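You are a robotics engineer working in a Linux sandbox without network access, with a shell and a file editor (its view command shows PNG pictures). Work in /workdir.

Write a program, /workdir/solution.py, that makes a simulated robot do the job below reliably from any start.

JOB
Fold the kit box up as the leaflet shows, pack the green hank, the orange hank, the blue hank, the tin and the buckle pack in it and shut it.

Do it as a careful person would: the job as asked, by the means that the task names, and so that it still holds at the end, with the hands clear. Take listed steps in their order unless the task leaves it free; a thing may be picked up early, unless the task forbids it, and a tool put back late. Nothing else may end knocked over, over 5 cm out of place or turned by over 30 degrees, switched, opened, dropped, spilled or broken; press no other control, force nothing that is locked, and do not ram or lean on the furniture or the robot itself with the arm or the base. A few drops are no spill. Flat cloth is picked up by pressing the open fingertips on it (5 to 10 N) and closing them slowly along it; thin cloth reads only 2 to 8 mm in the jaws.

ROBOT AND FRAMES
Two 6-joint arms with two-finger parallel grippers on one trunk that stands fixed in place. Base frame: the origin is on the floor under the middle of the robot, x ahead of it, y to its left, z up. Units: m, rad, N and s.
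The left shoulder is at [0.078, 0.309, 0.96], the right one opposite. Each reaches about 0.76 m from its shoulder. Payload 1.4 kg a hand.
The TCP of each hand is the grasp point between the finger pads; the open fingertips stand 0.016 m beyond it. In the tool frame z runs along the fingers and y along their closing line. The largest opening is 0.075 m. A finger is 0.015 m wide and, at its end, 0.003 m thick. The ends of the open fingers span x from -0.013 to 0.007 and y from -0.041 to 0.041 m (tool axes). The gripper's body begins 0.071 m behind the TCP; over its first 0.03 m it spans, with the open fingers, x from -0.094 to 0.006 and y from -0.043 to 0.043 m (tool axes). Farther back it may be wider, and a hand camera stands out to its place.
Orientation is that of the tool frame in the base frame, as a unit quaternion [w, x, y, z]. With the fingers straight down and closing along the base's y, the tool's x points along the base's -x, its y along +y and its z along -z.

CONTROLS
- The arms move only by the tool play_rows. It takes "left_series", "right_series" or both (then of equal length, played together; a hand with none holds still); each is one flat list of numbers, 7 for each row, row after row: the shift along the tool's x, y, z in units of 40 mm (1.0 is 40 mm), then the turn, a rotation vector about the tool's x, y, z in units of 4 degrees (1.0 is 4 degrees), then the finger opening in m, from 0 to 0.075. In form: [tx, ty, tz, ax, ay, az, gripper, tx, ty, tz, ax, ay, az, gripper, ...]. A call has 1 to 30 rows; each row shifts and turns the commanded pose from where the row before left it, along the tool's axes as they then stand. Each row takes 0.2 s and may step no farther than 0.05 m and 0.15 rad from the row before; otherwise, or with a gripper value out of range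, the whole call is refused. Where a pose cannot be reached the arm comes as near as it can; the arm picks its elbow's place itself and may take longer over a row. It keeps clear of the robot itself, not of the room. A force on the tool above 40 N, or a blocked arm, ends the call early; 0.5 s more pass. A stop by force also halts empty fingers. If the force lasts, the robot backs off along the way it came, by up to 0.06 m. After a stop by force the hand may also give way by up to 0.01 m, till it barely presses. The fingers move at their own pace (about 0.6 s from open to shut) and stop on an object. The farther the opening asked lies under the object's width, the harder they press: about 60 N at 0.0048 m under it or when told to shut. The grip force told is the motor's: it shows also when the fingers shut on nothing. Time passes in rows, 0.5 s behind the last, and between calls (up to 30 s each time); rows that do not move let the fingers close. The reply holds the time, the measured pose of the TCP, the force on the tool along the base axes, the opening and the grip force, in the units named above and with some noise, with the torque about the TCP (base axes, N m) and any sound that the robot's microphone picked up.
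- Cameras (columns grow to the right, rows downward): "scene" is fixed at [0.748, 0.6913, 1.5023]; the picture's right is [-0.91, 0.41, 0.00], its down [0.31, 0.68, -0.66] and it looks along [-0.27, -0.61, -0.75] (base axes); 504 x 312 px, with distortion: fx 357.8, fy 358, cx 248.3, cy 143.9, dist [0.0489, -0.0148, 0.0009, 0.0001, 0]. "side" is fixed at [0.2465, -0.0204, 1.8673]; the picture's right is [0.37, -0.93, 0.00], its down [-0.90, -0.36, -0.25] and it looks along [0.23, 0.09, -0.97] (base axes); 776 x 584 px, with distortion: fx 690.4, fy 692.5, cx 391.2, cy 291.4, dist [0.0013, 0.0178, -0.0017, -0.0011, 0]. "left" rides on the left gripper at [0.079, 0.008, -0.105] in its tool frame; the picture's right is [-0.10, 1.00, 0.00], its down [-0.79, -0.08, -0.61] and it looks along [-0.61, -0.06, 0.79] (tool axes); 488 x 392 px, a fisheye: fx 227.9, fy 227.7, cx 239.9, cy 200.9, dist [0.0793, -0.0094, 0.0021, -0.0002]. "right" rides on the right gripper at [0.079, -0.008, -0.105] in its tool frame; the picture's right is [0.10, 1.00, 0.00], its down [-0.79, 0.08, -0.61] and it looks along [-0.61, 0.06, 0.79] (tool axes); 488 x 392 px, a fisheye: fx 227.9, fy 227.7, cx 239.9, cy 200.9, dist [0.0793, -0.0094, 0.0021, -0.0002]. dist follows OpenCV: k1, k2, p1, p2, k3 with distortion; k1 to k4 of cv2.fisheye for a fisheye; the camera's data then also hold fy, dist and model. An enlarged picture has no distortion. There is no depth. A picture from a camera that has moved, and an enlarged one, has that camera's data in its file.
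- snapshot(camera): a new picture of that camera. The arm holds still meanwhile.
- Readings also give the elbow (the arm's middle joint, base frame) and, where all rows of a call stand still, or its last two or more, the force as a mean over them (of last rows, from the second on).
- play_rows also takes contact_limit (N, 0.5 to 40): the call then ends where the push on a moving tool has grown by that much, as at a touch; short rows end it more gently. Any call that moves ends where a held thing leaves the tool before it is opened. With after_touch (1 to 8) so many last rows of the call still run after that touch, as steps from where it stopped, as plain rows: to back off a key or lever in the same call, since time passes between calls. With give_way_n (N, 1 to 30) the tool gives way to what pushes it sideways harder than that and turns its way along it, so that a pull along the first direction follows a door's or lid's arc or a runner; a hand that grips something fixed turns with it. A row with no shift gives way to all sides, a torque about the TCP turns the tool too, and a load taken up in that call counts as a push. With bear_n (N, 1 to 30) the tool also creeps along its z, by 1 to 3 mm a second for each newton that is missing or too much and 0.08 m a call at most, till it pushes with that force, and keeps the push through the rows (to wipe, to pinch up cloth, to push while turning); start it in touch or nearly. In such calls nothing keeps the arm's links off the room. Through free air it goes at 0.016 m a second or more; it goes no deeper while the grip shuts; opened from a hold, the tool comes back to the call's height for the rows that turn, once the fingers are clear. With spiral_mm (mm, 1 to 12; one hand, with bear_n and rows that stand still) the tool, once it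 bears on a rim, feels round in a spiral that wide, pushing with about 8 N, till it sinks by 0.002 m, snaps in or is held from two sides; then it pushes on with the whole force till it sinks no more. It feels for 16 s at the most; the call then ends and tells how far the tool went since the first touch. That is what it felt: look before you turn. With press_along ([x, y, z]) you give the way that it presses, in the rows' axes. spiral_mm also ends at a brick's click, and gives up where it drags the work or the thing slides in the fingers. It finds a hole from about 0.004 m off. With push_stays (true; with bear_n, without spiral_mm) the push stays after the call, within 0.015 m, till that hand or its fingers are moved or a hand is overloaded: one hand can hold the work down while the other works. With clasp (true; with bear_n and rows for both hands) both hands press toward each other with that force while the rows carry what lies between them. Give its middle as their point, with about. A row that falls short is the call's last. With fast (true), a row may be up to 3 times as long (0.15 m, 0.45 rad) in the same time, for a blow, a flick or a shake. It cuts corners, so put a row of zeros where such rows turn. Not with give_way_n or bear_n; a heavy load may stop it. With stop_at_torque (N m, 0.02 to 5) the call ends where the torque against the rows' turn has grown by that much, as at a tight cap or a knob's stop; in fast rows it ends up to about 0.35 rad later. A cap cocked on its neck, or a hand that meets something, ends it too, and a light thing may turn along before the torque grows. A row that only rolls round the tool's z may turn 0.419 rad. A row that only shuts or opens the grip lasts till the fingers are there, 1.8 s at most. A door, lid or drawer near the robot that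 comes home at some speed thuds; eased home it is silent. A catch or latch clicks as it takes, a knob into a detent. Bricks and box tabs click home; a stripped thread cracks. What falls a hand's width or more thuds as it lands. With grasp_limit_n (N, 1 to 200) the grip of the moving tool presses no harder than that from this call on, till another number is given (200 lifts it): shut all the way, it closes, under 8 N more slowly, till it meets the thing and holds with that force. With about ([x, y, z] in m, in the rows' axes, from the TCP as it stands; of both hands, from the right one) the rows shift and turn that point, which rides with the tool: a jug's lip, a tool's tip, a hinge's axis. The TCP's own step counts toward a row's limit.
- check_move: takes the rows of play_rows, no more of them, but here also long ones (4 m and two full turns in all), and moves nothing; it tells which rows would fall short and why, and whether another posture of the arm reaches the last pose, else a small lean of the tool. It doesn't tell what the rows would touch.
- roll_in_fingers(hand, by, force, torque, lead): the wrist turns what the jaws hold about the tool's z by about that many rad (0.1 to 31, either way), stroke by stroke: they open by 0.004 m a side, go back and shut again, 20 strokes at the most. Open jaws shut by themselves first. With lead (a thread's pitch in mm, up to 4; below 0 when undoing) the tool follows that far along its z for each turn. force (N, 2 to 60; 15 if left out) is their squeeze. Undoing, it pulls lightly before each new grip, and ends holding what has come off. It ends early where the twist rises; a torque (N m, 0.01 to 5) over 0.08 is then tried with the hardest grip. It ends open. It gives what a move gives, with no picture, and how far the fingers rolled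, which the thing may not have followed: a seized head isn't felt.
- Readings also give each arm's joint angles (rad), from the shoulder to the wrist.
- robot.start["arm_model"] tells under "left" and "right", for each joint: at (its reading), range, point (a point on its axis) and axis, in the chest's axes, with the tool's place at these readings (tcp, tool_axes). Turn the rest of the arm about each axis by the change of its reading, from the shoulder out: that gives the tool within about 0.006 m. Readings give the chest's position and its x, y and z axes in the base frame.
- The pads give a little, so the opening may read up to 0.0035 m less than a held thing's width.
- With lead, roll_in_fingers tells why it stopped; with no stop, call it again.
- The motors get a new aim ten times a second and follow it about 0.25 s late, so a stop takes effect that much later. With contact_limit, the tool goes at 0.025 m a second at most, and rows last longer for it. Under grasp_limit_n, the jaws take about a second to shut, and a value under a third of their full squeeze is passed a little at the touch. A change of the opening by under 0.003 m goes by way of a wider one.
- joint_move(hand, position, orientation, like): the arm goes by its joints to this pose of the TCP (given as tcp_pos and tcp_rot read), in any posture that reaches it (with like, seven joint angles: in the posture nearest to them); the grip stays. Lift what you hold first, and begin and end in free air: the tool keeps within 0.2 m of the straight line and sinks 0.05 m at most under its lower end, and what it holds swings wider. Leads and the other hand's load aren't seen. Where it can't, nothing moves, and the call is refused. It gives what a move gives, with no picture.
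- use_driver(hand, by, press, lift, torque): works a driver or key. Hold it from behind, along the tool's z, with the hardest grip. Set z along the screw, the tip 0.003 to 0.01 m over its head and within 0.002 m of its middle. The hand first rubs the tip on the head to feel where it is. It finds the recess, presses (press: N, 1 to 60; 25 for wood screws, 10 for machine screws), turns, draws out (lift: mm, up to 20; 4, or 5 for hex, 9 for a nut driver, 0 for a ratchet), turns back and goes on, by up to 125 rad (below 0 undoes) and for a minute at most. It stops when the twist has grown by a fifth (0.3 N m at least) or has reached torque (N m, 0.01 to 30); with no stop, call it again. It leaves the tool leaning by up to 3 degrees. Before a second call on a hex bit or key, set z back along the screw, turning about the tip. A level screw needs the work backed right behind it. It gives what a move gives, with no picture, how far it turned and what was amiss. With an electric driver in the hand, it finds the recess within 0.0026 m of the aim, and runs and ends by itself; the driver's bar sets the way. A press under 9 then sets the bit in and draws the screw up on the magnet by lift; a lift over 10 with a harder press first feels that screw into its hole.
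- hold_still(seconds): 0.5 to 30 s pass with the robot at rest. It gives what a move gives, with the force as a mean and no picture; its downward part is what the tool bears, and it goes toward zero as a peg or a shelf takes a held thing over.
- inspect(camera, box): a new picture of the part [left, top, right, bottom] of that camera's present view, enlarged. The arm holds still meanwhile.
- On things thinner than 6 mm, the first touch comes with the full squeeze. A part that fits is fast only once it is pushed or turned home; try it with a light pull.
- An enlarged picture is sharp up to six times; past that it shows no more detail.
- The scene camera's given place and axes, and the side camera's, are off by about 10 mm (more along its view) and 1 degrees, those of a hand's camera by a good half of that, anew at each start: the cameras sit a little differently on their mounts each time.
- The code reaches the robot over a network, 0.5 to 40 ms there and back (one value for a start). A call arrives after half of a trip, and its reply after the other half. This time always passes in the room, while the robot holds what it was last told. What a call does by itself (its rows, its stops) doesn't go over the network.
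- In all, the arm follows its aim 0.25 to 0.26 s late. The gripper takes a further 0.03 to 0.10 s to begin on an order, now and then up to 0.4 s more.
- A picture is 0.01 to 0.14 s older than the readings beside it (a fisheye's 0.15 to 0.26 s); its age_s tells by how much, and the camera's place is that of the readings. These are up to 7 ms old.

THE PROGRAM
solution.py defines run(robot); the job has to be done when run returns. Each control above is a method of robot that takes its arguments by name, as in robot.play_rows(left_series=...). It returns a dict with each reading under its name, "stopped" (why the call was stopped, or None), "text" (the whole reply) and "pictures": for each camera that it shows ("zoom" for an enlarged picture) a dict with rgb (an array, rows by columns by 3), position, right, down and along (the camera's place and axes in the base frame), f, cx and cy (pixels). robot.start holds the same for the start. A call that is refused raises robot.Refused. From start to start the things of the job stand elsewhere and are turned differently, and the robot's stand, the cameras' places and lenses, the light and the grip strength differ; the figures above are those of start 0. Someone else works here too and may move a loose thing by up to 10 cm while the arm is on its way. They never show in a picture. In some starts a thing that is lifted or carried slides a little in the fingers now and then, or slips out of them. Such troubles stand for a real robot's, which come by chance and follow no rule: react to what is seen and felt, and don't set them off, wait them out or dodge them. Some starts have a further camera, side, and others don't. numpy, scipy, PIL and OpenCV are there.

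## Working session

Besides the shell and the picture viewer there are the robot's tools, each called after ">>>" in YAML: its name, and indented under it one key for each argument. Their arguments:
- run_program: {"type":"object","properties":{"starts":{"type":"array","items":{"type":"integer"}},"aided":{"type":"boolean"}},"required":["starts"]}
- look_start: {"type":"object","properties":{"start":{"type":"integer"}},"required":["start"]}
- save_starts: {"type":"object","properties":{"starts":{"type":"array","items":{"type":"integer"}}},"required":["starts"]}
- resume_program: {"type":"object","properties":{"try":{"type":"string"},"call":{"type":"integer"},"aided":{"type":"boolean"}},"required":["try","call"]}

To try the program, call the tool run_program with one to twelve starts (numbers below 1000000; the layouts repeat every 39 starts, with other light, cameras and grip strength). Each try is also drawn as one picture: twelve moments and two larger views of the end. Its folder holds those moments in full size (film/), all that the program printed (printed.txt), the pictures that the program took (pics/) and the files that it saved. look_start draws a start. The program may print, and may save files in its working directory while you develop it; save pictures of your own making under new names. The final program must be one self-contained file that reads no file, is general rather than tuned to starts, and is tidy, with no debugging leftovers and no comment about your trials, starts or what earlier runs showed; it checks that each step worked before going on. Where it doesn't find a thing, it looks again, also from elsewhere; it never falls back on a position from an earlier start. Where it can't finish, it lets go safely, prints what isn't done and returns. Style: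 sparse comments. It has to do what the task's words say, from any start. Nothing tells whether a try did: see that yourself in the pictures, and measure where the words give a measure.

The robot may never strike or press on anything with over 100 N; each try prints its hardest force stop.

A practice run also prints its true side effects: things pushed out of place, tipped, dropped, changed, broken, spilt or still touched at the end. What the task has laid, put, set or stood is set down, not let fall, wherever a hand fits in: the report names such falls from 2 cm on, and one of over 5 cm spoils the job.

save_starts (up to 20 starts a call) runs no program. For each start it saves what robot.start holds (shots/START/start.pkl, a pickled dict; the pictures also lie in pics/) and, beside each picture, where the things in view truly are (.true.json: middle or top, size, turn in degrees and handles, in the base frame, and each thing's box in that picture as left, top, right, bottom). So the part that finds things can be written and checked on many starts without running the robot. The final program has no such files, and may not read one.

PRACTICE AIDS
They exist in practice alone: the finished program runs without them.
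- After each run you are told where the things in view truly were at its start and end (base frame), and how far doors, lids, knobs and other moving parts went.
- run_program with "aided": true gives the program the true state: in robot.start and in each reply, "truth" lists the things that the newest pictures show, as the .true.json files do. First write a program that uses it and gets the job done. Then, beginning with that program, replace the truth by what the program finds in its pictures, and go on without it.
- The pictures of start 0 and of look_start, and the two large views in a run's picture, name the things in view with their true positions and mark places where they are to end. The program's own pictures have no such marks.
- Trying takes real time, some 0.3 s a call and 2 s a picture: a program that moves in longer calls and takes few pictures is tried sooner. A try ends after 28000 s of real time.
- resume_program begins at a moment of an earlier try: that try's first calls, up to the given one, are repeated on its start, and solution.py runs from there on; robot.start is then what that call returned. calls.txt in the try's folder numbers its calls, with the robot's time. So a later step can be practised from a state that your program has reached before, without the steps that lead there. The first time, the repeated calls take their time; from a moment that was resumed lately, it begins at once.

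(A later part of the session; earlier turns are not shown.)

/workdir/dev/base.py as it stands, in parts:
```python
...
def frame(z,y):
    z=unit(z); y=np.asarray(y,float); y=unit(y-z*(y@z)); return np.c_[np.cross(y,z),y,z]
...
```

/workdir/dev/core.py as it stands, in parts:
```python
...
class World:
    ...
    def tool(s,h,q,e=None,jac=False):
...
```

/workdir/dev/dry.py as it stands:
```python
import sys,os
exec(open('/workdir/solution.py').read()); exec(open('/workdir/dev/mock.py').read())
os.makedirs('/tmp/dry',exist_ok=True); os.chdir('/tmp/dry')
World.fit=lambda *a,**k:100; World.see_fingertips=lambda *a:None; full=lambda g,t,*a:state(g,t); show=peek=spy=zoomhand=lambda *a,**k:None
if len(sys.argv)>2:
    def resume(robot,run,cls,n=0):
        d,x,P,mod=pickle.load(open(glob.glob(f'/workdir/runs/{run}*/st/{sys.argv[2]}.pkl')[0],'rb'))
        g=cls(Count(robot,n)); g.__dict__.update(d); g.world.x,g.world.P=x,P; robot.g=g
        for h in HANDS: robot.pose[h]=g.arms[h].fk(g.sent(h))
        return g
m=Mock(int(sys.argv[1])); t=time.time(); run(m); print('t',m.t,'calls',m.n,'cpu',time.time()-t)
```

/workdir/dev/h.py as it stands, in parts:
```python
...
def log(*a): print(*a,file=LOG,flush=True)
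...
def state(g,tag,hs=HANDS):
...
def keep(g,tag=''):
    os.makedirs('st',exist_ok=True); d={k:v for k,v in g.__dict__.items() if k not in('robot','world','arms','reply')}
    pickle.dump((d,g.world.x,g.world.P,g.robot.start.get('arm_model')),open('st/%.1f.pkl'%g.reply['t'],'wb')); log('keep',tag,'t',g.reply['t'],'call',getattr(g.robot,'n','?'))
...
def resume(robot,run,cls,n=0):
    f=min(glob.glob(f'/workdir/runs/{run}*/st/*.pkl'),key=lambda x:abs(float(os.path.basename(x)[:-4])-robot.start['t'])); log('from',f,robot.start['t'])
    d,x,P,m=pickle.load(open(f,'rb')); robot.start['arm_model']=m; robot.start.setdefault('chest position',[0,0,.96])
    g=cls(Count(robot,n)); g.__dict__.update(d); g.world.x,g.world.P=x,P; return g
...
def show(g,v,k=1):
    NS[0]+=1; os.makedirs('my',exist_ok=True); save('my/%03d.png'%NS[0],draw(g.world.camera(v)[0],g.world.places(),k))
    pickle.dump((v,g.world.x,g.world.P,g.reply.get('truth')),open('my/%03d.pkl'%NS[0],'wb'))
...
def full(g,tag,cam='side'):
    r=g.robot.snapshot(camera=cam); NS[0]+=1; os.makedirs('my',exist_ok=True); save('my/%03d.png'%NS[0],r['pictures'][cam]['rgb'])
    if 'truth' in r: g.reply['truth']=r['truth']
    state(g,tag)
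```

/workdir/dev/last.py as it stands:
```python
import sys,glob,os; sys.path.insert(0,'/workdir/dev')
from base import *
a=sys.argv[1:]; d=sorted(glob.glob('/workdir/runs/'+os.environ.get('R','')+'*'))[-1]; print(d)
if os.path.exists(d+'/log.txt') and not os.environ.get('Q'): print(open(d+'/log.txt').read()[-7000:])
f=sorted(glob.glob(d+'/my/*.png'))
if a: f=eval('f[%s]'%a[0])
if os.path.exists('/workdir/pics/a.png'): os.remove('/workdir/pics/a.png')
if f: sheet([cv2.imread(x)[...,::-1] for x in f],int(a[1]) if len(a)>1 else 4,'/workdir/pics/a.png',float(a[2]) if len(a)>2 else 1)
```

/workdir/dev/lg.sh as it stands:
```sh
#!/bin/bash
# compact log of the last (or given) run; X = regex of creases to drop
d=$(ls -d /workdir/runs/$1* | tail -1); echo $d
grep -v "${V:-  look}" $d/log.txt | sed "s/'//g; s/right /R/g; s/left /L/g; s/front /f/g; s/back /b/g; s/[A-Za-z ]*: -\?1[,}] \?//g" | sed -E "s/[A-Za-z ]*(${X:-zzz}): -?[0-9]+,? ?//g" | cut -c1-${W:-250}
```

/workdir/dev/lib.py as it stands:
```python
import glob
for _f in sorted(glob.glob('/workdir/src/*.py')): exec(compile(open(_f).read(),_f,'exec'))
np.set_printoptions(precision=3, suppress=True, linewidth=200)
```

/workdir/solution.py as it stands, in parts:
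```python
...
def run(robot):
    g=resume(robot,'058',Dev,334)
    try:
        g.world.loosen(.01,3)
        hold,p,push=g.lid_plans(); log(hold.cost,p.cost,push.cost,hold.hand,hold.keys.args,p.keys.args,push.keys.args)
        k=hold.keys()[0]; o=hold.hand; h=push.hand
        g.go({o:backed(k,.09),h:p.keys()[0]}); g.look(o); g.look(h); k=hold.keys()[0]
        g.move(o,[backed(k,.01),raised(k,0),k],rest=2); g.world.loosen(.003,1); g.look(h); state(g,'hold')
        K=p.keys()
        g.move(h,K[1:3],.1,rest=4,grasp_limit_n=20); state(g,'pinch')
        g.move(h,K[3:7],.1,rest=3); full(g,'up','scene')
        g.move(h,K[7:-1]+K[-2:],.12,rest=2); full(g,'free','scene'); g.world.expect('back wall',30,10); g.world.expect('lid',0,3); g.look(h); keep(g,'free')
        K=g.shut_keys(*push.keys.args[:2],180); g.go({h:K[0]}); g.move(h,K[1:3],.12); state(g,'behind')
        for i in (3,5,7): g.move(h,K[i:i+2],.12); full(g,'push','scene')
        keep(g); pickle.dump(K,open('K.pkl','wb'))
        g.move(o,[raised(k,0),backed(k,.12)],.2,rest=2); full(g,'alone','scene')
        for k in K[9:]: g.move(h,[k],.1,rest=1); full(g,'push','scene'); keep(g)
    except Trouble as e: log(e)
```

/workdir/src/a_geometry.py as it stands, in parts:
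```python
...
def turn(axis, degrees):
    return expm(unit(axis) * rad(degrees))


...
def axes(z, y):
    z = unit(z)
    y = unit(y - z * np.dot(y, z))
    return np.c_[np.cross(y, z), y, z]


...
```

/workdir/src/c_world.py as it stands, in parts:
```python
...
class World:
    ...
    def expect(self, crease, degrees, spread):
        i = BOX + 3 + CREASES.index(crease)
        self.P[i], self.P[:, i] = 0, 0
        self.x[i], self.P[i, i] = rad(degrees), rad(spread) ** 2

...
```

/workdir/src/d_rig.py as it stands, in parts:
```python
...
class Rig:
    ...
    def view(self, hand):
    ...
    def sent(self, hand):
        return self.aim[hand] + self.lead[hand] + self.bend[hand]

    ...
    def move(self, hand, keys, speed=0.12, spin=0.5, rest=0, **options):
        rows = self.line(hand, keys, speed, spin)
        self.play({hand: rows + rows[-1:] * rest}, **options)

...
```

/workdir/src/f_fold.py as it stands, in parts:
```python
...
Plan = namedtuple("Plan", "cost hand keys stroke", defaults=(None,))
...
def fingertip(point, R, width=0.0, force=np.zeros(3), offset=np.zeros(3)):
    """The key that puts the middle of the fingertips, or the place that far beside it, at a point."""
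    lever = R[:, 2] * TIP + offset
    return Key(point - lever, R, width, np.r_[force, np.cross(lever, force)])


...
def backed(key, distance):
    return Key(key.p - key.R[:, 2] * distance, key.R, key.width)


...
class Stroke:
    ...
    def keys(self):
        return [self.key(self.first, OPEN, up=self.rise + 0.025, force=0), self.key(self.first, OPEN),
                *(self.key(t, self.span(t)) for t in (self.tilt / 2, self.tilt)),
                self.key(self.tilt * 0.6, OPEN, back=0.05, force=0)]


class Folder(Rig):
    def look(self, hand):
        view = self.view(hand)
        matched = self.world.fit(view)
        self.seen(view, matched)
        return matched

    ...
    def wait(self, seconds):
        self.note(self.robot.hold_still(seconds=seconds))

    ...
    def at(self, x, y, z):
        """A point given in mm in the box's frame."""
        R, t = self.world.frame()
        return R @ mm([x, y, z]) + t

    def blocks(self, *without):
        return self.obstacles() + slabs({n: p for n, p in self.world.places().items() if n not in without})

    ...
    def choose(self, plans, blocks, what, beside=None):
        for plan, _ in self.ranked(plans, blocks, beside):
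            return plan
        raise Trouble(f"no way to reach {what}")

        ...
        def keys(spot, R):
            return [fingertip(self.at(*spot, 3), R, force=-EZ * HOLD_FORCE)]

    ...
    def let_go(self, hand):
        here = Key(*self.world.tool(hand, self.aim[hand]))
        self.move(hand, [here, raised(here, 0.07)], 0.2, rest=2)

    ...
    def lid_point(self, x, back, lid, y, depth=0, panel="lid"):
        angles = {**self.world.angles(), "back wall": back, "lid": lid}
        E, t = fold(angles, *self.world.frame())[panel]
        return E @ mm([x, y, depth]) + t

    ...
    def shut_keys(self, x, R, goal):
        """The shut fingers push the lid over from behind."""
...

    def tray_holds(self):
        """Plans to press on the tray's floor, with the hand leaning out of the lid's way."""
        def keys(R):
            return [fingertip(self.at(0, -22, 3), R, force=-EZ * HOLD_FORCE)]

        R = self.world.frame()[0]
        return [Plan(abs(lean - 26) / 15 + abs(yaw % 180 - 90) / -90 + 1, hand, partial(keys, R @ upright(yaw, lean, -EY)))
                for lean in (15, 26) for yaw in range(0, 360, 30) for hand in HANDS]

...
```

```bash
cd /workdir && sed -i "s/g.move(o,\[raised(k,0),backed(k,.12)\],.2,rest=2); full(g,'alone','scene')/g.move(o,[raised(k,0),backed(k,.075),backed(k,.075)._replace(p=backed(k,.075).p+g.at(0,-90,10)-g.at(0,0,0))],.2,rest=2); full(g,'alone','scene')/" solution.py && python3 dev/dry.py 10 643.3 2>&1 | cut -c1-150 | tail -12
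```

```text
22 push L tip -45 32 151 | miss 0 -0 -0 | F 0 0 0 | w 0.0 g 0 R tip -0 -22 3 | miss 0 0 -0 | F 0 0 0 | w 0.0 g 0 
keep  t 22.400000000000002 call 348
25 alone L tip -45 32 151 | miss 0 -0 -0 | F 0 0 0 | w 0.0 g 0 R tip 0 -145 80 | miss -0 0 0 | F 0 0 0 | w 0.0 g 0 
26 push L tip -45 6 138 | miss 0 0 -0 | F 0 0 0 | w 0.0 g 0 R tip 0 -145 80 | miss -0 0 0 | F 0 0 0 | w 0.0 g 0 
keep  t 26.200000000000003 call 350
27 push L tip -45 -17 117 | miss -0 0 0 | F 0 0 0 | w 0.0 g 0 R tip 0 -145 80 | miss -0 0 0 | F 0 0 0 | w 0.0 g 0 
keep  t 27.300000000000004 call 351
28 push L tip -45 -33 91 | miss -0 0 0 | F 0 0 0 | w 0.0 g 0 R tip 0 -145 80 | miss -0 0 0 | F 0 0 0 | w 0.0 g 0 
keep  t 28.400000000000006 call 352
30 push L tip -45 -39 60 | miss 0 -0 -0 | F 0 0 0 | w 0.0 g 0 R tip 0 -145 80 | miss -0 0 0 | F 0 0 0 | w 0.0 g 0 
keep  t 29.500000000000007 call 353
t 29.500000000000007 calls 15 cpu 5.302167654037476
```

>>> resume_program:
  try: "058_start10"
  call: 334
  aided: true

```text
start 10: the program crashed; ended at 675 s after 19 calls; force stops 0; side effects: kit is still touched; kit lid is still touched; kit flap is still touched; picture: runs/060_start10/film.png
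truly, at the start (base frame, m): kit box middle [0.41, -0.068, 0.741], turned 4.0 degrees; green hank middle [0.61, -0.254, 0.75], turned 169.0 degrees; kit box inside top [0.41, -0.066, 0.743], turned 4.0 degrees; orange hank middle [0.394, -0.451, 0.75], turned 175.0 degrees; blue hank middle [0.473, 0.386, 0.75], turned 14.0 degrees; tin middle [0.353, -0.39, 0.749], turned 160.0 degrees; buckle pack middle [0.289, 0.377, 0.749], turned -29.0 degrees; cord end fuser plug middle [0.28, 0.553, 0.83], turned 180.0 degrees; kit box left front ear middle [0.29, -0.185, 0.741], turned to -0.0 degrees (shut 90.0, open 0.0); kit box inner wall middle [0.422, -0.235, 0.741], turned to -0.0 degrees (shut 90.0, open 0.0); kit box wall top middle [0.42, -0.206, 0.741], turned to -0.0 degrees (shut 90.0, open 0.0); top right parts cabinet drawer middle [0.495, 0.665, 0.904], slid to 0.0 (shut 0.0, open 0.125); kit box front wall middle [0.418, -0.176, 0.741], turned to -0.0 degrees (shut 90.0, open 0.0); middle right parts cabinet drawer middle [0.495, 0.665, 0.84], slid to 0.0 (shut 0.0, open 0.125); kit box left side middle [0.282, -0.078, 0.741], turned to 0.0 degrees (shut 90.0, open 0.0); cord end fuser cord middle [0.279, 0.641, 0.76]
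truly, at the end (base frame, m): kit box middle [0.421, -0.06, 0.741], turned 3.0 degrees; green hank middle [0.61, -0.254, 0.75], turned 169.0 degrees; kit box inside top [0.421, -0.059, 0.743], turned 3.0 degrees; orange hank middle [0.394, -0.451, 0.75], turned 175.0 degrees; blue hank middle [0.473, 0.386, 0.75], turned 14.0 degrees; tin middle [0.353, -0.39, 0.749], turned 160.0 degrees; buckle pack middle [0.289, 0.377, 0.749], turned -29.0 degrees; kit box inner wall middle [0.426, -0.135, 0.769], turned to 91.9 degrees (shut 90.0, open 0.0); kit box front wall middle [0.426, -0.142, 0.768], turned to 89.5 degrees (shut 90.0, open 0.0); kit box wall top middle [0.426, -0.139, 0.795], turned to 87.3 degrees (shut 90.0, open 0.0); kit box lid middle [0.419, -0.016, 0.862], turned to 27.5 degrees (shut 90.0, open 0.0); kit box lid flap middle [0.422, -0.07, 0.917], turned to 96.2 degrees (shut 90.0, open 0.0); kit box left lid wing middle [0.323, -0.041, 0.855], turned to 89.2 degrees (shut 90.0, open 0.0); kit box left front ear middle [0.354, -0.143, 0.768], turned to 89.6 degrees (shut 90.0, open 0.0); kit box left side middle [0.32, -0.066, 0.768], turned to 89.1 degrees (shut 90.0, open 0.0); kit box right side middle [0.522, -0.054, 0.768], turned to 91.3 degrees (shut 90.0, open 0.0)
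truly, parts that move: kit box left front ear turns from 90 (shut) to 0 (open) degrees: -0 at the start, -0 to 89.6 on the way, 89.6 at the end; kit box inner wall turns from 90 (shut) to 0 (open) degrees: -0 at the start, -0 to 91.9 on the way, 91.9 at the end; kit box wall top turns from 90 (shut) to 0 (open) degrees: -0 at the start, -0 to 87.4 on the way, 87.3 at the end; top right parts cabinet drawer slides from 0 (shut) to 125 (open) mm: 0 at the start, 0 to 0 on the way, 0 at the end; kit box front wall turns from 90 (shut) to 0 (open) degrees: -0 at the start, -0 to 89.5 on the way, 89.5 at the end; middle right parts cabinet drawer slides from 0 (shut) to 125 (open) mm: 0 at the start, 0 to 0 on the way, 0 at the end; kit box left side turns from 90 (shut) to 0 (open) degrees: 0 at the start, 0 to 89.1 on the way, 89.1 at the end; kit box left back ear turns from 90 (shut) to 0 (open) degrees: 98.1 at the start, 98.1 to 98.1 on the way, 98.1 at the end
Traceback (most recent call last):
  File "solution.py", line 16, in run
    keep(g); pickle.dump(K,open('K.pkl','wb'))
             ~~~~~~~~~~~^^^^^^^^^^^^^^^^^^^^^^
_pickle.PicklingError: Can't pickle <class '<run_path>.Key'>: import of module '<run_path>' failed
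```

```bash
cd /workdir && X='ear|wall top|inner wall|fwall|side' W=260 V=zzz dev/lg.sh 060; tail -3 runs/060_start10/calls.txt;  Q=1 python3 dev/last.py ':' 3 1
```

```text
/workdir/runs/060_start10
from /workdir/runs/058_start10/st/643.3.pkl 643.3
0.6666666666666667 0.5 0.8999999999999999 R(array([[-0.444, -0.896, -0.031],
       [-0.812,  0.387,  0.437],
       [-0.38 ,  0.219, -0.899]]),) (-1, 1, -25) (-45, array([[-0.866, -0.5  , -0.   ],
       [-0.483,  0.837, -0.259],
       [ 0.129, -0.224, -0.966]]), 120)
  look 1 R0.96 {flap: 97,Lwing: 89,Rwing: 96} [407.954 -50.598   4.555]
  look 2 L0.87 {flap: 97,Lwing: 89,Rwing: 96} [408.74  -51.813   4.406]
  look 3 L0.92 {flap: 97,Lwing: 89,Rwing: 96} [408.514 -52.81    4.312]
655 hold L tip -100 256 62 | miss 2 -3 1 | F 0 0 2 | w 45.0 g 0 R tip -5 -23 2 | miss 6 2 1 | F 0 -1 21 | w 0.1 g 24 {Llid wing: 89,lid flap: 96,} [(0.422, -0.061, 3.0, 0)]
660 pinch L tip -99 230 16 | miss 2 -2 2 | F 0 1 2 | w 2.1 g 23 R tip -5 -23 1 | miss 6 2 2 | F 1 -1 22 | w 0.1 g 24 {Llid wing: 90,lid flap: 96,} [(0.421, -0.06, 3.0, 0)]
663 up L tip -98 149 132 | miss 1 -9 4 | F -3 6 -6 | w 2.8 g 20 R tip -5 -23 2 | miss 6 2 1 | F -0 -1 21 | w 0.1 g 24 {Llid wing: 90,lid: -2, lid flap: 96,} [(0.421, -0.06, 3.0, 0)]
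666 free L tip -97 210 138 | miss 0 -1 0 | F -1 -1 -2 | w 39.8 g 0 R tip -5 -23 1 | miss 6 2 2 | F 0 -1 21 | w 0.1 g 24 {Llid wing: 89,bwall: 15} [(0.421, -0.06, 3.0, 0)]
  look 6 L0.98 {bwall: 15,flap: 97,Lwing: 89,Rwing: 96} [409.487 -51.813   4.437]
keep free t 665.9 call 345
670 behind L tip -51 284 24 | miss 5 6 -3 | F 1 1 -1 | w 0.1 g 40 R tip -6 -24 2 | miss 6 2 2 | F -0 0 20 | w 0.1 g 24 {lid flap: 96,Llid wing: 89,} [(0.421, -0.06, 3.0, 0)]
673 push L tip -49 189 149 | miss 3 -0 -13 | F -0 6 4 | w 0.1 g 41 R tip -6 -24 1 | miss 6 2 2 | F -1 -1 22 | w 0.1 g 24 {lid flap: 96,lid: 13, Llid wing: 89,} [(0.421, -0.06, 3.0, 0)]
674 push L tip -48 75 164 | miss 2 11 -1 | F -7 6 -2 | w 0.1 g 41 R tip -6 -24 2 | miss 6 2 1 | F 1 1 20 | w 0.1 g 24 {lid flap: 96, lid: 21, Llid wing: 89,} [(0.421, -0.06, 3.0, 0)]
675 push L tip -45 33 149 | miss 0 -1 2 | F -6 9 0 | w 0.1 g 41 R tip -6 -24 2 | miss 6 2 1 | F -0 -1 21 | w 0.1 g 24 {lid: 28, lid flap: 96, Llid wing: 89,} [(0.421, -0.06, 3.0, 0)]
keep  t 675.4 call 353
351 674.2 s snapshot
352 675.4 s play_rows
353 675.4 s snapshot
/workdir/runs/060_start10
```

View /workdir/pics/a.png

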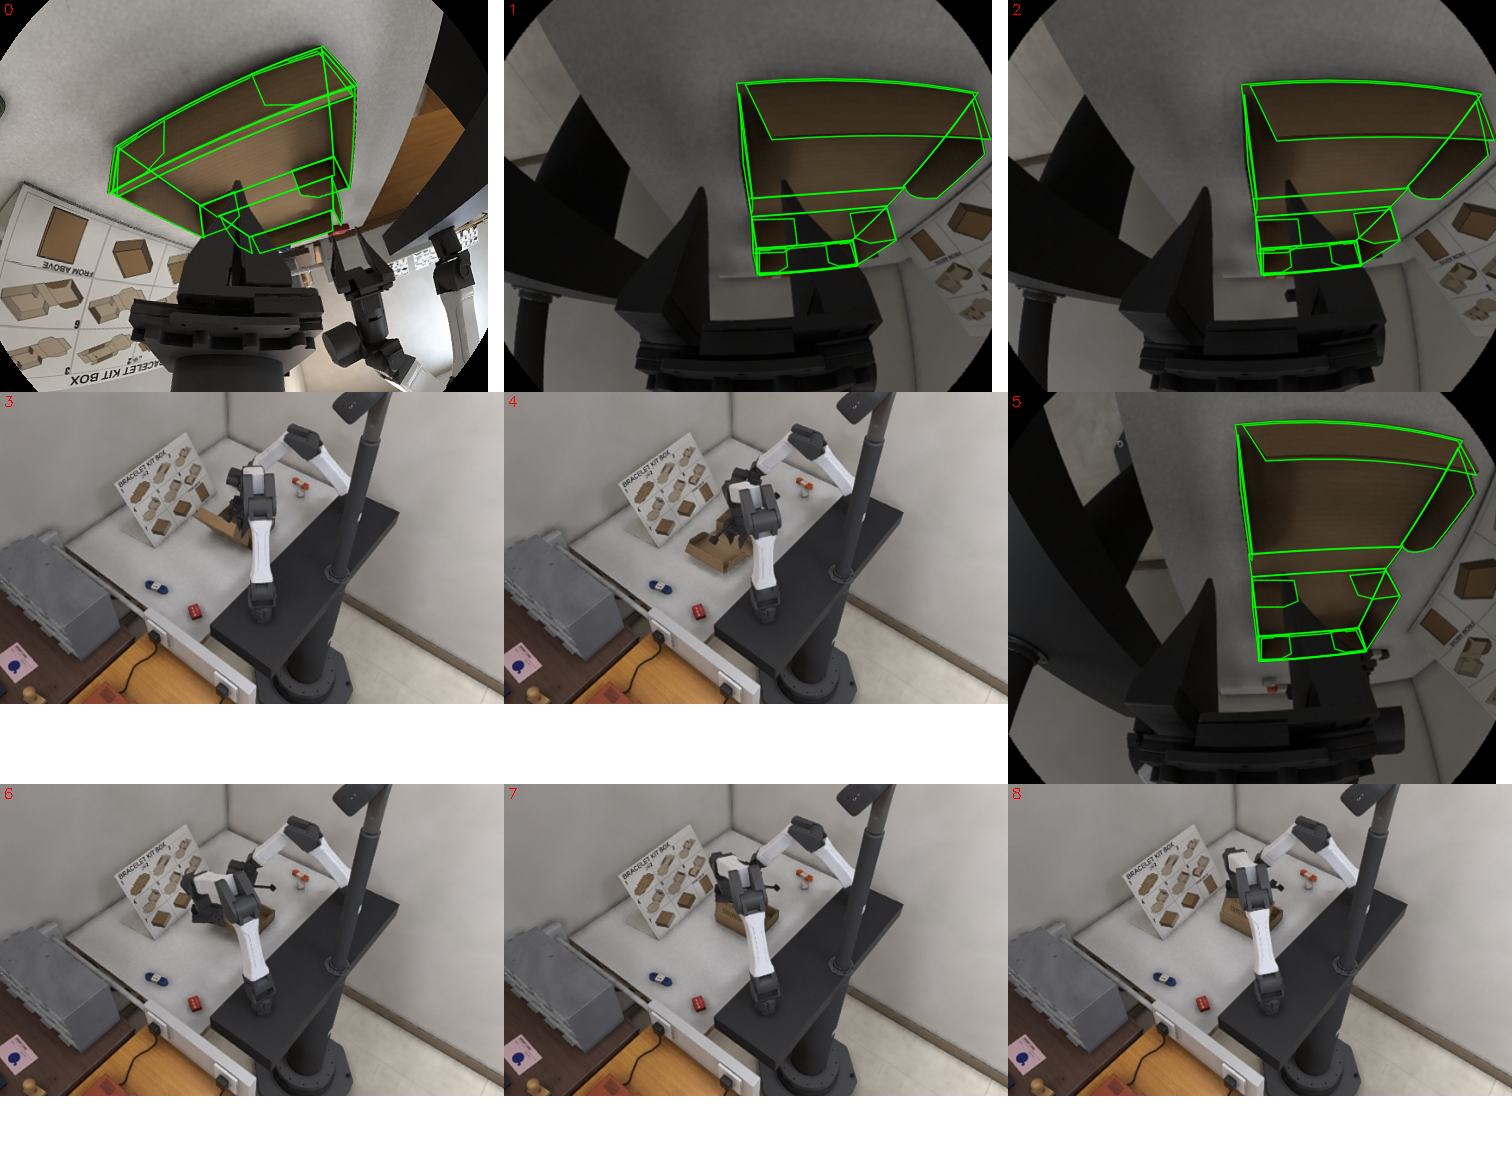

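```bash
cd /workdir && cat > solution.py <<'E'
exec(open('/workdir/dev/h.py').read())
def run(robot):
    g=resume(robot,'060',Dev,353)
    try:
        o,h='right','left'
        R=np.array([[-0.866,-0.5,0],[-0.483,0.837,-0.259],[0.129,-0.224,-0.966]]); R=axes(R[:,2],R[:,1])
        K=g.shut_keys(-45,R,180)
        k=Key(*g.world.tool(o,g.aim[o]),0.); b=backed(k,.075)
        g.move(o,[k,b,b._replace(p=b.p+g.at(0,-90,10)-g.at(0,0,0))],.2,rest=2); full(g,'alone','scene')
        for k in K[9:]: g.move(h,[k],.1,rest=1); full(g,'push','scene'); show(g,g.view(o)); keep(g)
        g.move(h,[K[-1]._replace(push=np.r_[0,0,-12,0,0,0])],.1,rest=5); full(g,'press','scene'); show(g,g.view(o)); keep(g)
        g.let_go(h); full(g,'free','scene'); show(g,g.view(o)); g.wait(3); full(g,'free','scene')
    except Trouble as e: log(e)
E
python3 dev/dry.py 10 675.4 2>&1 | cut -c1-150 | tail -14
```

```text
3 alone L tip -45 32 151 | miss 0 -0 -0 | F 0 0 0 | w 75.0 g 0 R tip -1 -145 80 | miss -0 0 -0 | F 0 0 0 | w 0.0 g 0 
4 push L tip -45 6 138 | miss 0 0 0 | F 0 0 0 | w 0.0 g 0 R tip -1 -145 80 | miss -0 0 -0 | F 0 0 0 | w 0.0 g 0 
keep  t 3.8000000000000003 call 356
5 push L tip -45 -17 117 | miss 0 0 -0 | F 0 0 0 | w 0.0 g 0 R tip -1 -145 80 | miss -0 0 -0 | F 0 0 0 | w 0.0 g 0 
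keep  t 4.9 call 358
6 push L tip -45 -33 91 | miss -0 0 0 | F 0 0 0 | w 0.0 g 0 R tip -1 -145 80 | miss -0 0 -0 | F 0 0 0 | w 0.0 g 0 
keep  t 6.0 call 360
7 push L tip -45 -39 60 | miss 0 0 0 | F 0 0 0 | w 0.0 g 0 R tip -1 -145 80 | miss -0 0 -0 | F 0 0 0 | w 0.0 g 0 
keep  t 7.1 call 362
9 press L tip -45 -39 60 | miss 0 0 0 | F 0 0 0 | w 0.0 g 0 R tip -1 -145 80 | miss -0 0 -0 | F 0 0 0 | w 0.0 g 0 
keep  t 9.0 call 364
11 free L tip -45 -39 130 | miss 0 -0 0 | F 0 0 0 | w 0.0 g 0 R tip -1 -145 80 | miss -0 0 -0 | F 0 0 0 | w 0.0 g 0 
14 free L tip -45 -39 130 | miss 0 -0 0 | F 0 0 0 | w 0.0 g 0 R tip -1 -145 80 | miss -0 0 -0 | F 0 0 0 | w 0.0 g 0 
t 14.1 calls 7 cpu 0.06995773315429688
```

>>> resume_program:
  try: "060_start10"
  call: 353
  aided: true

```text
start 10: the program ran to its end; ended at 691 s after 22 calls; force stops 0; side effects: none; picture: runs/061_start10/film.png
truly, at the start (base frame, m): kit box middle [0.41, -0.068, 0.741], turned 4.0 degrees; green hank middle [0.61, -0.254, 0.75], turned 169.0 degrees; kit box inside top [0.41, -0.066, 0.743], turned 4.0 degrees; orange hank middle [0.394, -0.451, 0.75], turned 175.0 degrees; blue hank middle [0.473, 0.386, 0.75], turned 14.0 degrees; tin middle [0.353, -0.39, 0.749], turned 160.0 degrees; buckle pack middle [0.289, 0.377, 0.749], turned -29.0 degrees; cord end fuser plug middle [0.28, 0.553, 0.83], turned 180.0 degrees; kit box left front ear middle [0.29, -0.185, 0.741], turned to -0.0 degrees (shut 90.0, open 0.0); kit box inner wall middle [0.422, -0.235, 0.741], turned to -0.0 degrees (shut 90.0, open 0.0); kit box wall top middle [0.42, -0.206, 0.741], turned to -0.0 degrees (shut 90.0, open 0.0); top right parts cabinet drawer middle [0.495, 0.665, 0.904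], slid to 0.0 (shut 0.0, open 0.125); kit box front wall middle [0.418, -0.176, 0.741], turned to -0.0 degrees (shut 90.0, open 0.0); middle right parts cabinet drawer middle [0.495, 0.665, 0.84], slid to 0.0 (shut 0.0, open 0.125); kit box left side middle [0.282, -0.078, 0.741], turned to 0.0 degrees (shut 90.0, open 0.0); cord end fuser cord middle [0.279, 0.641, 0.76]
truly, at the end (base frame, m): kit box middle [0.519, -0.324, 0.752], turned 26.0 degrees; green hank middle [0.661, -0.35, 0.75], turned -129.0 degrees; kit box inside top [0.519, -0.323, 0.753], turned 26.0 degrees; orange hank middle [0.394, -0.451, 0.75], turned 175.0 degrees; blue hank middle [0.473, 0.386, 0.75], turned 14.0 degrees; tin middle [0.353, -0.39, 0.749], turned 160.0 degrees; buckle pack middle [0.289, 0.377, 0.749], turned -29.0 degrees; kit box lid flap middle [0.412, -0.101, 0.858], turned to 96.9 degrees (shut 90.0, open 0.0); kit box lid middle [0.435, -0.148, 0.801], turned to 8.0 degrees (shut 90.0, open 0.0); kit box left lid wing middle [0.35, -0.197, 0.821], turned to 89.1 degrees (shut 90.0, open 0.0); kit box back wall middle [0.474, -0.229, 0.752], turned to 30.1 degrees (shut 90.0, open 0.0); kit box left back ear middle [0.42, -0.286, 0.769], turned to 97.5 degrees (shut 90.0, open 0.0); kit box right back ear middle [0.551, -0.224, 0.768], turned to 97.8 degrees (shut 90.0, open 0.0); kit box right lid wing middle [0.524, -0.114, 0.82], turned to 95.7 degrees (shut 90.0, open 0.0); kit box left side middle [0.426, -0.365, 0.778], turned to 89.1 degrees (shut 90.0, open 0.0); kit box right side middle [0.609, -0.278, 0.778], turned to 91.3 degrees (shut 90.0, open 0.0)
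truly, parts that move: kit box left front ear turns from 90 (shut) to 0 (open) degrees: -0 at the start, -0 to 89.6 on the way, 89.6 at the end; kit box inner wall turns from 90 (shut) to 0 (open) degrees: -0 at the start, -0 to 91.9 on the way, 91.9 at the end; kit box wall top turns from 90 (shut) to 0 (open) degrees: -0 at the start, -0 to 87.4 on the way, 87.3 at the end; top right parts cabinet drawer slides from 0 (shut) to 125 (open) mm: 0 at the start, 0 to 0 on the way, 0 at the end; kit box front wall turns from 90 (shut) to 0 (open) degrees: -0 at the start, -0 to 89.5 on the way, 89.5 at the end; middle right parts cabinet drawer slides from 0 (shut) to 125 (open) mm: 0 at the start, 0 to 0 on the way, 0 at the end; kit box left side turns from 90 (shut) to 0 (open) degrees: 0 at the start, 0 to 89.1 on the way, 89.1 at the end; kit box left back ear turns from 90 (shut) to 0 (open) degrees: 98.1 at the start, 97.5 to 98.1 on the way, 97.5 at the end
```

```bash
cd /workdir && X='ear|wall top|inner wall|fwall|side' W=260 V=zzz dev/lg.sh;  Q=1 python3 dev/last.py ':' 4 .8
```

```text
/workdir/runs/061_start10
from /workdir/runs/060_start10/st/675.4.pkl 675.4
678 alone L tip -48 29 150 | miss 2 4 1 | F -5 4 0 | w 0.1 g 41 R tip -7 -147 77 | miss 5 3 3 | F 2 0 -2 | w 0.0 g 24 {lid flap: 96, lid: 12,Llid wing: 89,bwall: 52} [(0.474, -0.191, 25.0, 0)]
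679 push L tip -46 0 133 | miss 1 6 5 | F -1 2 1 | w 0.1 g 42 R tip -7 -147 77 | miss 5 3 3 | F 2 -0 -1 | w 0.0 g 24 {lid flap: 96, lid: 12,Llid wing: 89, bwall: 52,Rlid wing: 96} [(0.485, -0.215, 27.0, 0)]
keep  t 679.3 call 358
680 push L tip -50 -16 109 | miss 5 -0 8 | F -4 5 0 | w 0.1 g 41 R tip -7 -147 77 | miss 5 3 3 | F 3 1 -1 | w 0.0 g 24 {lid: 12,lid flap: 96, bwall: 46, Llid wing: 89,Rlid wing: 96,} [(0.496, -0.249, 27.0, 0)]
keep  t 680.5 call 361
682 push L tip -51 -27 79 | miss 6 -6 12 | F -4 5 0 | w 0.1 g 41 R tip -7 -147 77 | miss 5 3 3 | F 3 1 -1 | w 0.0 g 24 {lid flap: 96, lid: 9,Llid wing: 89, bwall: 35,Rlid wing: 96,} [(0.511, -0.292, 27.0, 0)]
keep  t 681.7 call 364
683 push L tip -53 -26 46 | miss 8 -13 14 | F -4 5 2 | w 0.1 g 41 R tip -7 -147 77 | miss 5 3 3 | F 2 0 -0 | w 0.0 g 24 {lid: 8, Llid wing: 89, lid flap: 97,bwall: 28,Rlid wing: 96,} [(0.519, -0.313, 27.0, 2)]
keep  t 682.9 call 367
685 press L tip -66 3 7 | miss 21 -42 53 | F 1 0 2 | w 0.1 g 41 R tip -6 -148 77 | miss 5 3 3 | F 2 0 -1 | w 0.0 g 25 {Llid wing: 89, lid: 8,lid flap: 97, bwall: 27,Rlid wing: 96,} [(0.519, -0.318, 26.0, 10)]
keep  t 684.9 call 370
687 free L tip -45 -36 126 | miss -1 -3 4 | F -1 1 -2 | w 0.1 g 41 R tip -6 -147 77 | miss 5 3 3 | F 3 0 -1 | w 0.0 g 24 {lid flap: 97, lid: 8, Llid wing: 89, bwall: 30,Rlid wing: 96,} [(0.519, -0.324, 26.0, 7)]
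691 free L tip -44 -37 126 | miss -1 -2 4 | F -0 1 -2 | w 0.1 g 41 R tip -6 -148 78 | miss 5 3 3 | F 2 0 -2 | w 0.0 g 24 {lid flap: 97, lid: 8, Llid wing: 89, bwall: 30,Rlid wing: 96,} [(0.519, -0.324, 26.0, 7)]
/workdir/runs/061_start10
```

View /workdir/pics/a.png

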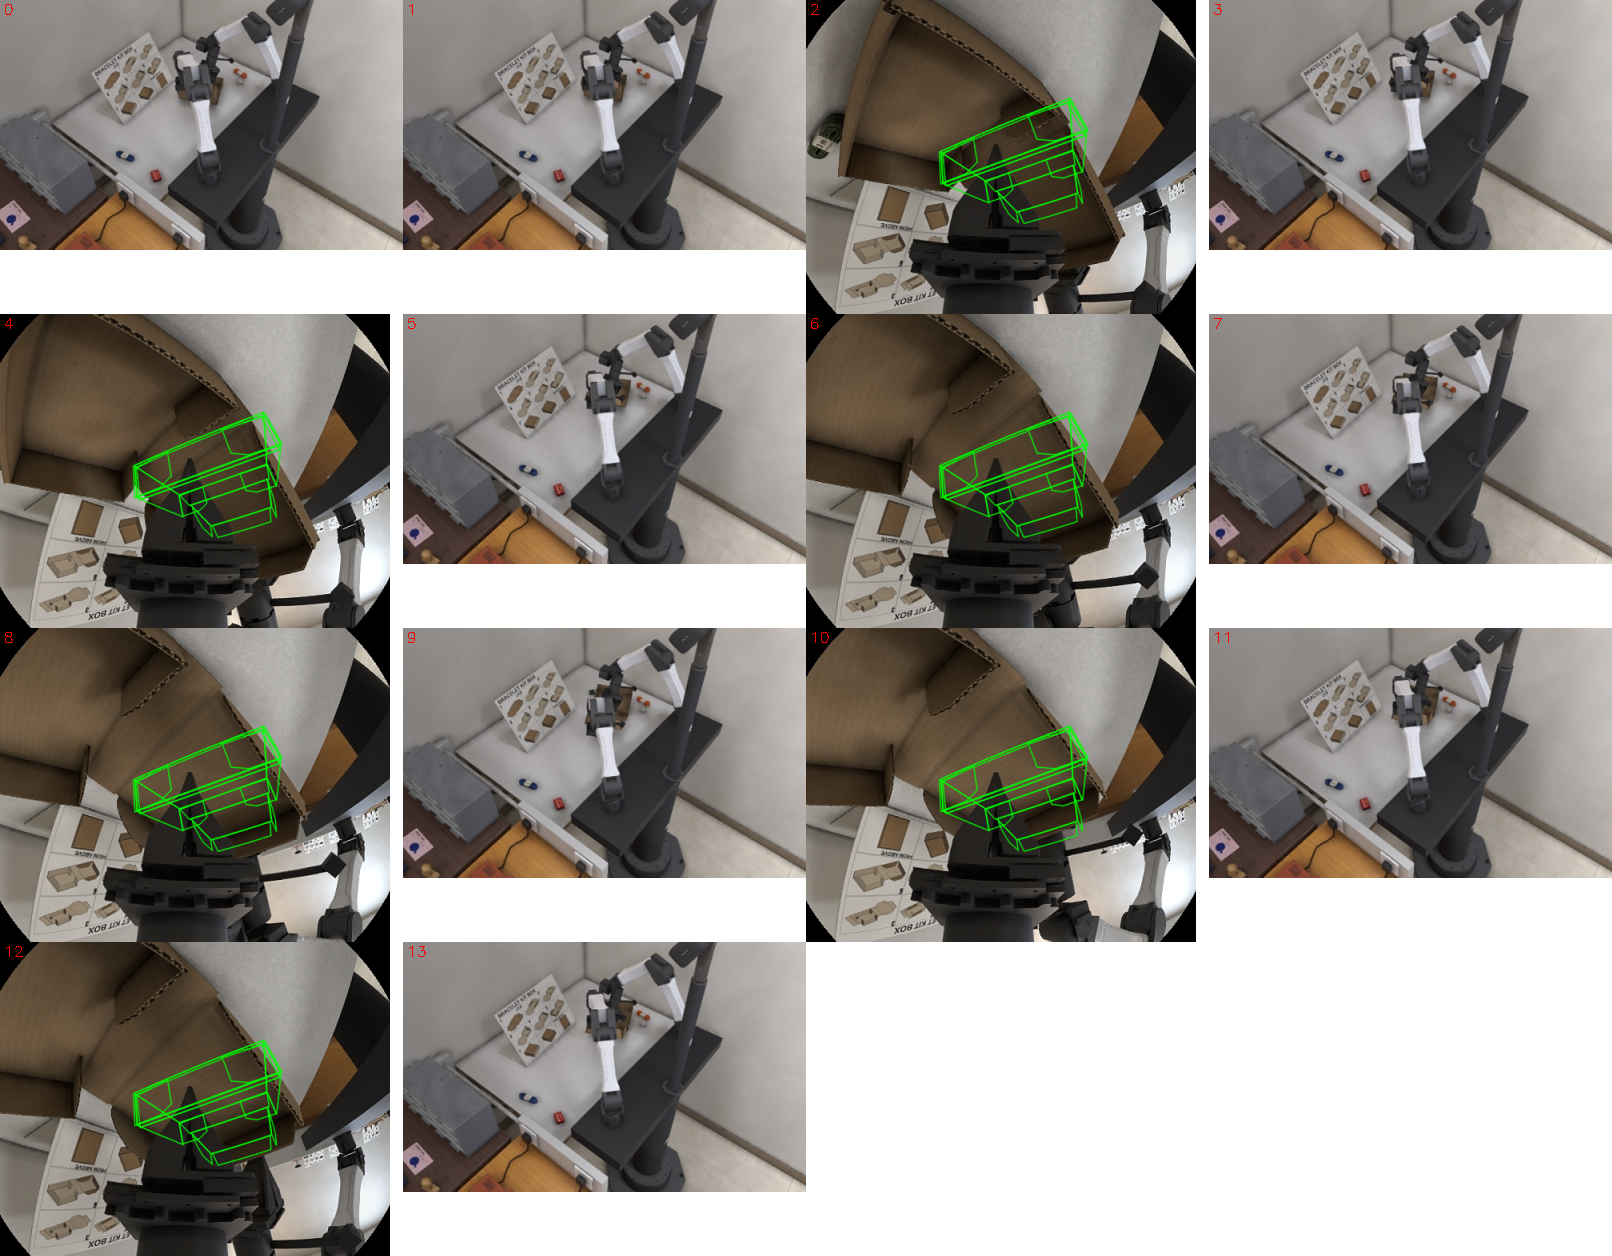

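```bash
cd /workdir
python3 - <<'E'
p='src/f_fold.py'; s=open(p).read()
s=s.replace('''    def tray_holds(self):''','''    def tuck_keys(self, x, flip, lean, sideways):
        """The fingers straddle the edge between lid and flap and lead it round into the tray."""
        angles, B = self.world.angles(), self.world.frame()[0]
        tool = B @ turn(EX, -lean) @ turn(EY, sideways) @ axes(-EZ, flip * EY)

        def key(total, lap, width, down=0.0, behind=0.0):
            back = min(total - angles["lid"], 90)
            edge = self.lid_point(x, back, total - back, 288)
            on = self.lid_point(x, back, total - back, 288 - lap, -3)
            point = on if total + lean > 90 else edge + tool[:, 2] * lap / 1000 + B[:, 1] * 0.003
            return fingertip(point + B[:, 1] * behind / 1000, tool, width / 1000, -EZ * down, flip * tool[:, 1] * width / 2000)

        start = angles["back wall"] + angles["lid"]
        first = key(start, 28, 75, behind=14)
        path = [(start, 28, 75), (80, 30, 75), (95, 30, 66), (108, 28, 54), (120, 25, 40, 3), (135, 28, 36, 4),
                (150, 32, 36, 4, 4), (160, 35, 36, 4, 9), (168, 35, 36, 5, 9), (174, 35, 40, 6, 4), (180, 35, 44, 8)]
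        return [backed(first, 0.06), first, *(key(*row) for row in path)]

    def tray_holds(self):''')
open(p,'w').write(s)
E
cat > solution.py <<'E'
exec(open('/workdir/dev/h.py').read())
def run(robot):
    g=resume(robot,'060',Dev,353)
    try:
        o,h='right','left'
        R=np.array([[-0.866,-0.5,0],[-0.483,0.837,-0.259],[0.129,-0.224,-0.966]]); R=axes(R[:,2],R[:,1])
        K=g.shut_keys(-45,R,120)
        g.move(h,[k._replace(push=np.zeros(6)) for k in K[-2:2:-1]],.15); g.move(h,[backed(K[3],.1)],.2,rest=2); full(g,'rest','scene')
        g.world.expect('back wall',45,10); g.world.expect('lid',10,8); g.look(h); keep(g)
        beside=np.array([[g.aim[o]],[g.sent(o)]])
        plans=[Plan(abs(lean)/30+abs(sw)/25+abs(x)/100,h,partial(lambda *a:g.tuck_keys(*a)[:7],x,flip,lean,sw)) for x in (0,-40,40) for flip in (1,-1) for lean in (0,10,20) for sw in (0,-15,15)]
        p=g.choose(plans,g.blocks('back wall','lid','flap','left wing','right wing'),'lid',beside); log(p.cost,p.keys.args)
        g.go({h:p.keys()[0]}); g.look(h); K=g.tuck_keys(*p.keys.args)
        g.move(h,K[1:5],.1,grasp_limit_n=10); full(g,'95','scene')
        g.move(h,K[5:7],.08,rest=2); full(g,'120','scene'); keep(g)
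        k=Key(*g.world.tool(o,g.aim[o]),0.); b=backed(k,.075)
        g.move(o,[k,b,Key(b.p+g.at(0,-90,10)-g.at(0,0,0),b.R,OPEN)],.2,rest=2); full(g,'alone','scene')
        for k in K[7:]: g.move(h,[k],.08,rest=1); full(g,'push','scene'); show(g,g.view(o)); keep(g)
        g.wait(3); state(g,'held')
        g.let_go(h); full(g,'free','scene'); show(g,g.view(o)); g.wait(3); full(g,'free','scene')
    except Trouble as e: log(e)
E
python3 dev/dry.py 10 675.4 2>&1 | cut -c1-150 | grep -v keep | tail -24
```

```text
4 rest L tip -44 257 200 | miss 0 -0 -0 | F 0 0 0 | w 0.0 g 0 R tip -1 -22 3 | miss -0 -0 -0 | F 0 0 0 | w 75.0 g 0 
  look 0 left 100.00 {'front wall': 90, 'wall top': 63, 'inner wall': 125, 'back wall': 45, 'lid': 10, 'flap': 97, 'left side': 90, 'left front ear': 
1.6666666666666665 (-40, 1, 20, -15)
  look 0 left 100.00 {'front wall': 90, 'wall top': 63, 'inner wall': 125, 'back wall': 45, 'lid': 10, 'flap': 97, 'left side': 90, 'left front ear': 
8 95 L tip -40 49 189 | miss -0 0 -0 | F 0 0 0 | w 66.0 g 0 R tip -1 -22 3 | miss -0 -0 -0 | F 0 0 0 | w 75.0 g 0 
10 120 L tip -40 2 175 | miss -0 0 -0 | F 0 0 0 | w 40.0 g 0 R tip -1 -22 3 | miss -0 -0 -0 | F 0 0 0 | w 75.0 g 0 
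12 alone L tip -40 2 175 | miss -0 0 -0 | F 0 0 0 | w 40.0 g 0 R tip -1 -145 80 | miss -0 0 -0 | F 0 0 0 | w 75.0 g 0 
13 push L tip -40 -21 153 | miss -0 -0 0 | F 0 0 0 | w 36.0 g 0 R tip -1 -145 80 | miss -0 0 -0 | F 0 0 0 | w 75.0 g 0 
14 push L tip -40 -34 125 | miss 0 -0 -0 | F 0 0 0 | w 36.0 g 0 R tip -1 -145 80 | miss -0 0 -0 | F 0 0 0 | w 75.0 g 0 
15 push L tip -40 -36 105 | miss -0 -0 0 | F 0 0 0 | w 36.0 g 0 R tip -1 -145 80 | miss -0 0 -0 | F 0 0 0 | w 75.0 g 0 
16 push L tip -40 -41 90 | miss -0 -0 -0 | F 0 0 0 | w 36.0 g 0 R tip -1 -145 80 | miss -0 0 -0 | F 0 0 0 | w 75.0 g 0 
17 push L tip -40 -51 78 | miss 0 -0 -0 | F 0 0 0 | w 40.0 g 0 R tip -1 -145 80 | miss -0 0 -0 | F 0 0 0 | w 75.0 g 0 
18 push L tip -40 -58 67 | miss -0 0 0 | F 0 0 0 | w 44.0 g 0 R tip -1 -145 80 | miss -0 0 -0 | F 0 0 0 | w 75.0 g 0 
21 held L tip -40 -58 67 | miss -0 0 0 | F 0 0 0 | w 44.0 g 0 R tip -1 -145 80 | miss -0 0 -0 | F 0 0 0 | w 75.0 g 0 
23 free L tip -40 -58 137 | miss -0 0 -0 | F 0 0 0 | w 44.0 g 0 R tip -1 -145 80 | miss -0 0 -0 | F 0 0 0 | w 75.0 g 0 
26 free L tip -40 -58 137 | miss -0 0 -0 | F 0 0 0 | w 44.0 g 0 R tip -1 -145 80 | miss -0 0 -0 | F 0 0 0 | w 75.0 g 0 
t 25.899999999999995 calls 13 cpu 0.5016889572143555
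```

```bash
cd /workdir && python3 - <<'E'
p='src/f_fold.py'; s=open(p).read()
s=s.replace('''        tool = B @ turn(EX, -lean) @ turn(EY, sideways) @ axes(-EZ, flip * EY)

        def key(total, lap, width, down=0.0, behind=0.0):
''','''
        def key(total, lap, width, down=0.0, behind=0.0):
            tool = B @ turn(EX, -np.interp(total, (120, 155), (lean, 0))) @ turn(EY, sideways) @ axes(-EZ, flip * EY)
''')
open(p,'w').write(s)
E
python3 dev/dry.py 10 675.4 2>&1 | cut -c1-100 | grep -v keep | tail -13
```

```text
8 95 L tip -40 49 189 | miss -0 0 -0 | F 0 0 0 | w 66.0 g 0 R tip -1 -22 3 | miss -0 -0 -0 | F 0 0 0
10 120 L tip -40 2 175 | miss -0 0 -0 | F 0 0 0 | w 40.0 g 0 R tip -1 -22 3 | miss -0 -0 -0 | F 0 0 
12 alone L tip -40 2 175 | miss -0 0 -0 | F 0 0 0 | w 40.0 g 0 R tip -1 -145 80 | miss -0 0 -0 | F 0
14 push L tip -40 -22 150 | miss 0 0 -0 | F 0 0 0 | w 36.0 g 0 R tip -1 -145 80 | miss -0 0 -0 | F 0
15 push L tip -40 -35 120 | miss 0 0 0 | F 0 0 0 | w 36.0 g 0 R tip -1 -145 80 | miss -0 0 -0 | F 0 
16 push L tip -40 -37 99 | miss 0 -0 -0 | F 0 0 0 | w 36.0 g 0 R tip -1 -145 80 | miss -0 0 -0 | F 0
17 push L tip -40 -42 84 | miss 0 -0 -0 | F 0 0 0 | w 36.0 g 0 R tip -1 -145 80 | miss -0 0 -0 | F 0
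17 push L tip -40 -52 71 | miss -0 0 0 | F 0 0 0 | w 40.0 g 0 R tip -1 -145 80 | miss -0 0 -0 | F 0 
18 push L tip -40 -59 59 | miss 0 0 -0 | F 0 0 0 | w 44.0 g 0 R tip -1 -145 80 | miss -0 0 -0 | F 0 
21 held L tip -40 -59 59 | miss 0 0 -0 | F 0 0 0 | w 44.0 g 0 R tip -1 -145 80 | miss -0 0 -0 | F 0 
23 free L tip -40 -59 129 | miss -0 0 0 | F 0 0 0 | w 44.0 g 0 R tip -1 -145 80 | miss -0 0 -0 | F 0
26 free L tip -40 -59 129 | miss -0 0 0 | F 0 0 0 | w 44.0 g 0 R tip -1 -145 80 | miss -0 0 -0 | F 0
t 26.099999999999994 calls 13 cpu 0.5463676452636719
```

>>> resume_program:
  try: "060_start10"
  call: 353
  aided: true

```text
start 10: the program ran to its end; ended at 686 s after 9 calls; force stops 0; side effects: kit is still touched; kit lid is still touched; picture: runs/062_start10/film.png
truly, at the start (base frame, m): kit box middle [0.41, -0.068, 0.741], turned 4.0 degrees; green hank middle [0.61, -0.254, 0.75], turned 169.0 degrees; kit box inside top [0.41, -0.066, 0.743], turned 4.0 degrees; orange hank middle [0.394, -0.451, 0.75], turned 175.0 degrees; blue hank middle [0.473, 0.386, 0.75], turned 14.0 degrees; tin middle [0.353, -0.39, 0.749], turned 160.0 degrees; buckle pack middle [0.289, 0.377, 0.749], turned -29.0 degrees; cord end fuser plug middle [0.28, 0.553, 0.83], turned 180.0 degrees; kit box left front ear middle [0.29, -0.185, 0.741], turned to -0.0 degrees (shut 90.0, open 0.0); kit box inner wall middle [0.422, -0.235, 0.741], turned to -0.0 degrees (shut 90.0, open 0.0); kit box wall top middle [0.42, -0.206, 0.741], turned to -0.0 degrees (shut 90.0, open 0.0); top right parts cabinet drawer middle [0.495, 0.665, 0.904], slid to 0.0 (shut 0.0, open 0.125); kit box front wall middle [0.418, -0.176, 0.741], turned to -0.0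 degrees (shut 90.0, open 0.0); middle right parts cabinet drawer middle [0.495, 0.665, 0.84], slid to 0.0 (shut 0.0, open 0.125); kit box left side middle [0.282, -0.078, 0.741], turned to 0.0 degrees (shut 90.0, open 0.0); cord end fuser cord middle [0.279, 0.641, 0.76]
truly, at the end (base frame, m): kit box middle [0.421, -0.06, 0.741], turned 3.0 degrees; green hank middle [0.61, -0.254, 0.75], turned 169.0 degrees; kit box inside top [0.421, -0.059, 0.743], turned 3.0 degrees; orange hank middle [0.394, -0.451, 0.75], turned 175.0 degrees; blue hank middle [0.473, 0.386, 0.75], turned 14.0 degrees; tin middle [0.353, -0.39, 0.749], turned 160.0 degrees; buckle pack middle [0.289, 0.377, 0.749], turned -29.0 degrees; kit box lid flap middle [0.42, -0.031, 0.935], turned to 97.7 degrees (shut 90.0, open 0.0); kit box inner wall middle [0.426, -0.135, 0.769], turned to 91.9 degrees (shut 90.0, open 0.0); kit box front wall middle [0.426, -0.142, 0.768], turned to 89.5 degrees (shut 90.0, open 0.0); kit box wall top middle [0.426, -0.139, 0.795], turned to 87.3 degrees (shut 90.0, open 0.0); kit box lid middle [0.417, 0.007, 0.869], turned to 16.9 degrees (shut 90.0, open 0.0); kit box left lid wing middle [0.322, -0.019, 0.868], turned to 89.2 degrees (shut 90.0, open 0.0); kit box left side middle [0.32, -0.066, 0.768], turned to 89.1 degrees (shut 90.0, open 0.0); kit box right side middle [0.522, -0.054, 0.768], turned to 91.3 degrees (shut 90.0, open 0.0); kit box back wall middle [0.417, 0.023, 0.768], turned to 86.4 degrees (shut 90.0, open 0.0)
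truly, parts that move: kit box left front ear turns from 90 (shut) to 0 (open) degrees: -0 at the start, -0 to 89.6 on the way, 89.6 at the end; kit box inner wall turns from 90 (shut) to 0 (open) degrees: -0 at the start, -0 to 91.9 on the way, 91.9 at the end; kit box wall top turns from 90 (shut) to 0 (open) degrees: -0 at the start, -0 to 87.3 on the way, 87.3 at the end; top right parts cabinet drawer slides from 0 (shut) to 125 (open) mm: 0 at the start, 0 to 0 on the way, 0 at the end; kit box front wall turns from 90 (shut) to 0 (open) degrees: -0 at the start, -0 to 89.5 on the way, 89.5 at the end; middle right parts cabinet drawer slides from 0 (shut) to 125 (open) mm: 0 at the start, 0 to 0 on the way, 0 at the end; kit box left side turns from 90 (shut) to 0 (open) degrees: 0 at the start, 0 to 89.1 on the way, 89.1 at the end; kit box lid turns from 90 (shut) to 0 (open) degrees: 27.5 at the start, 8.9 to 27.5 on the way, 16.9 at the end
```

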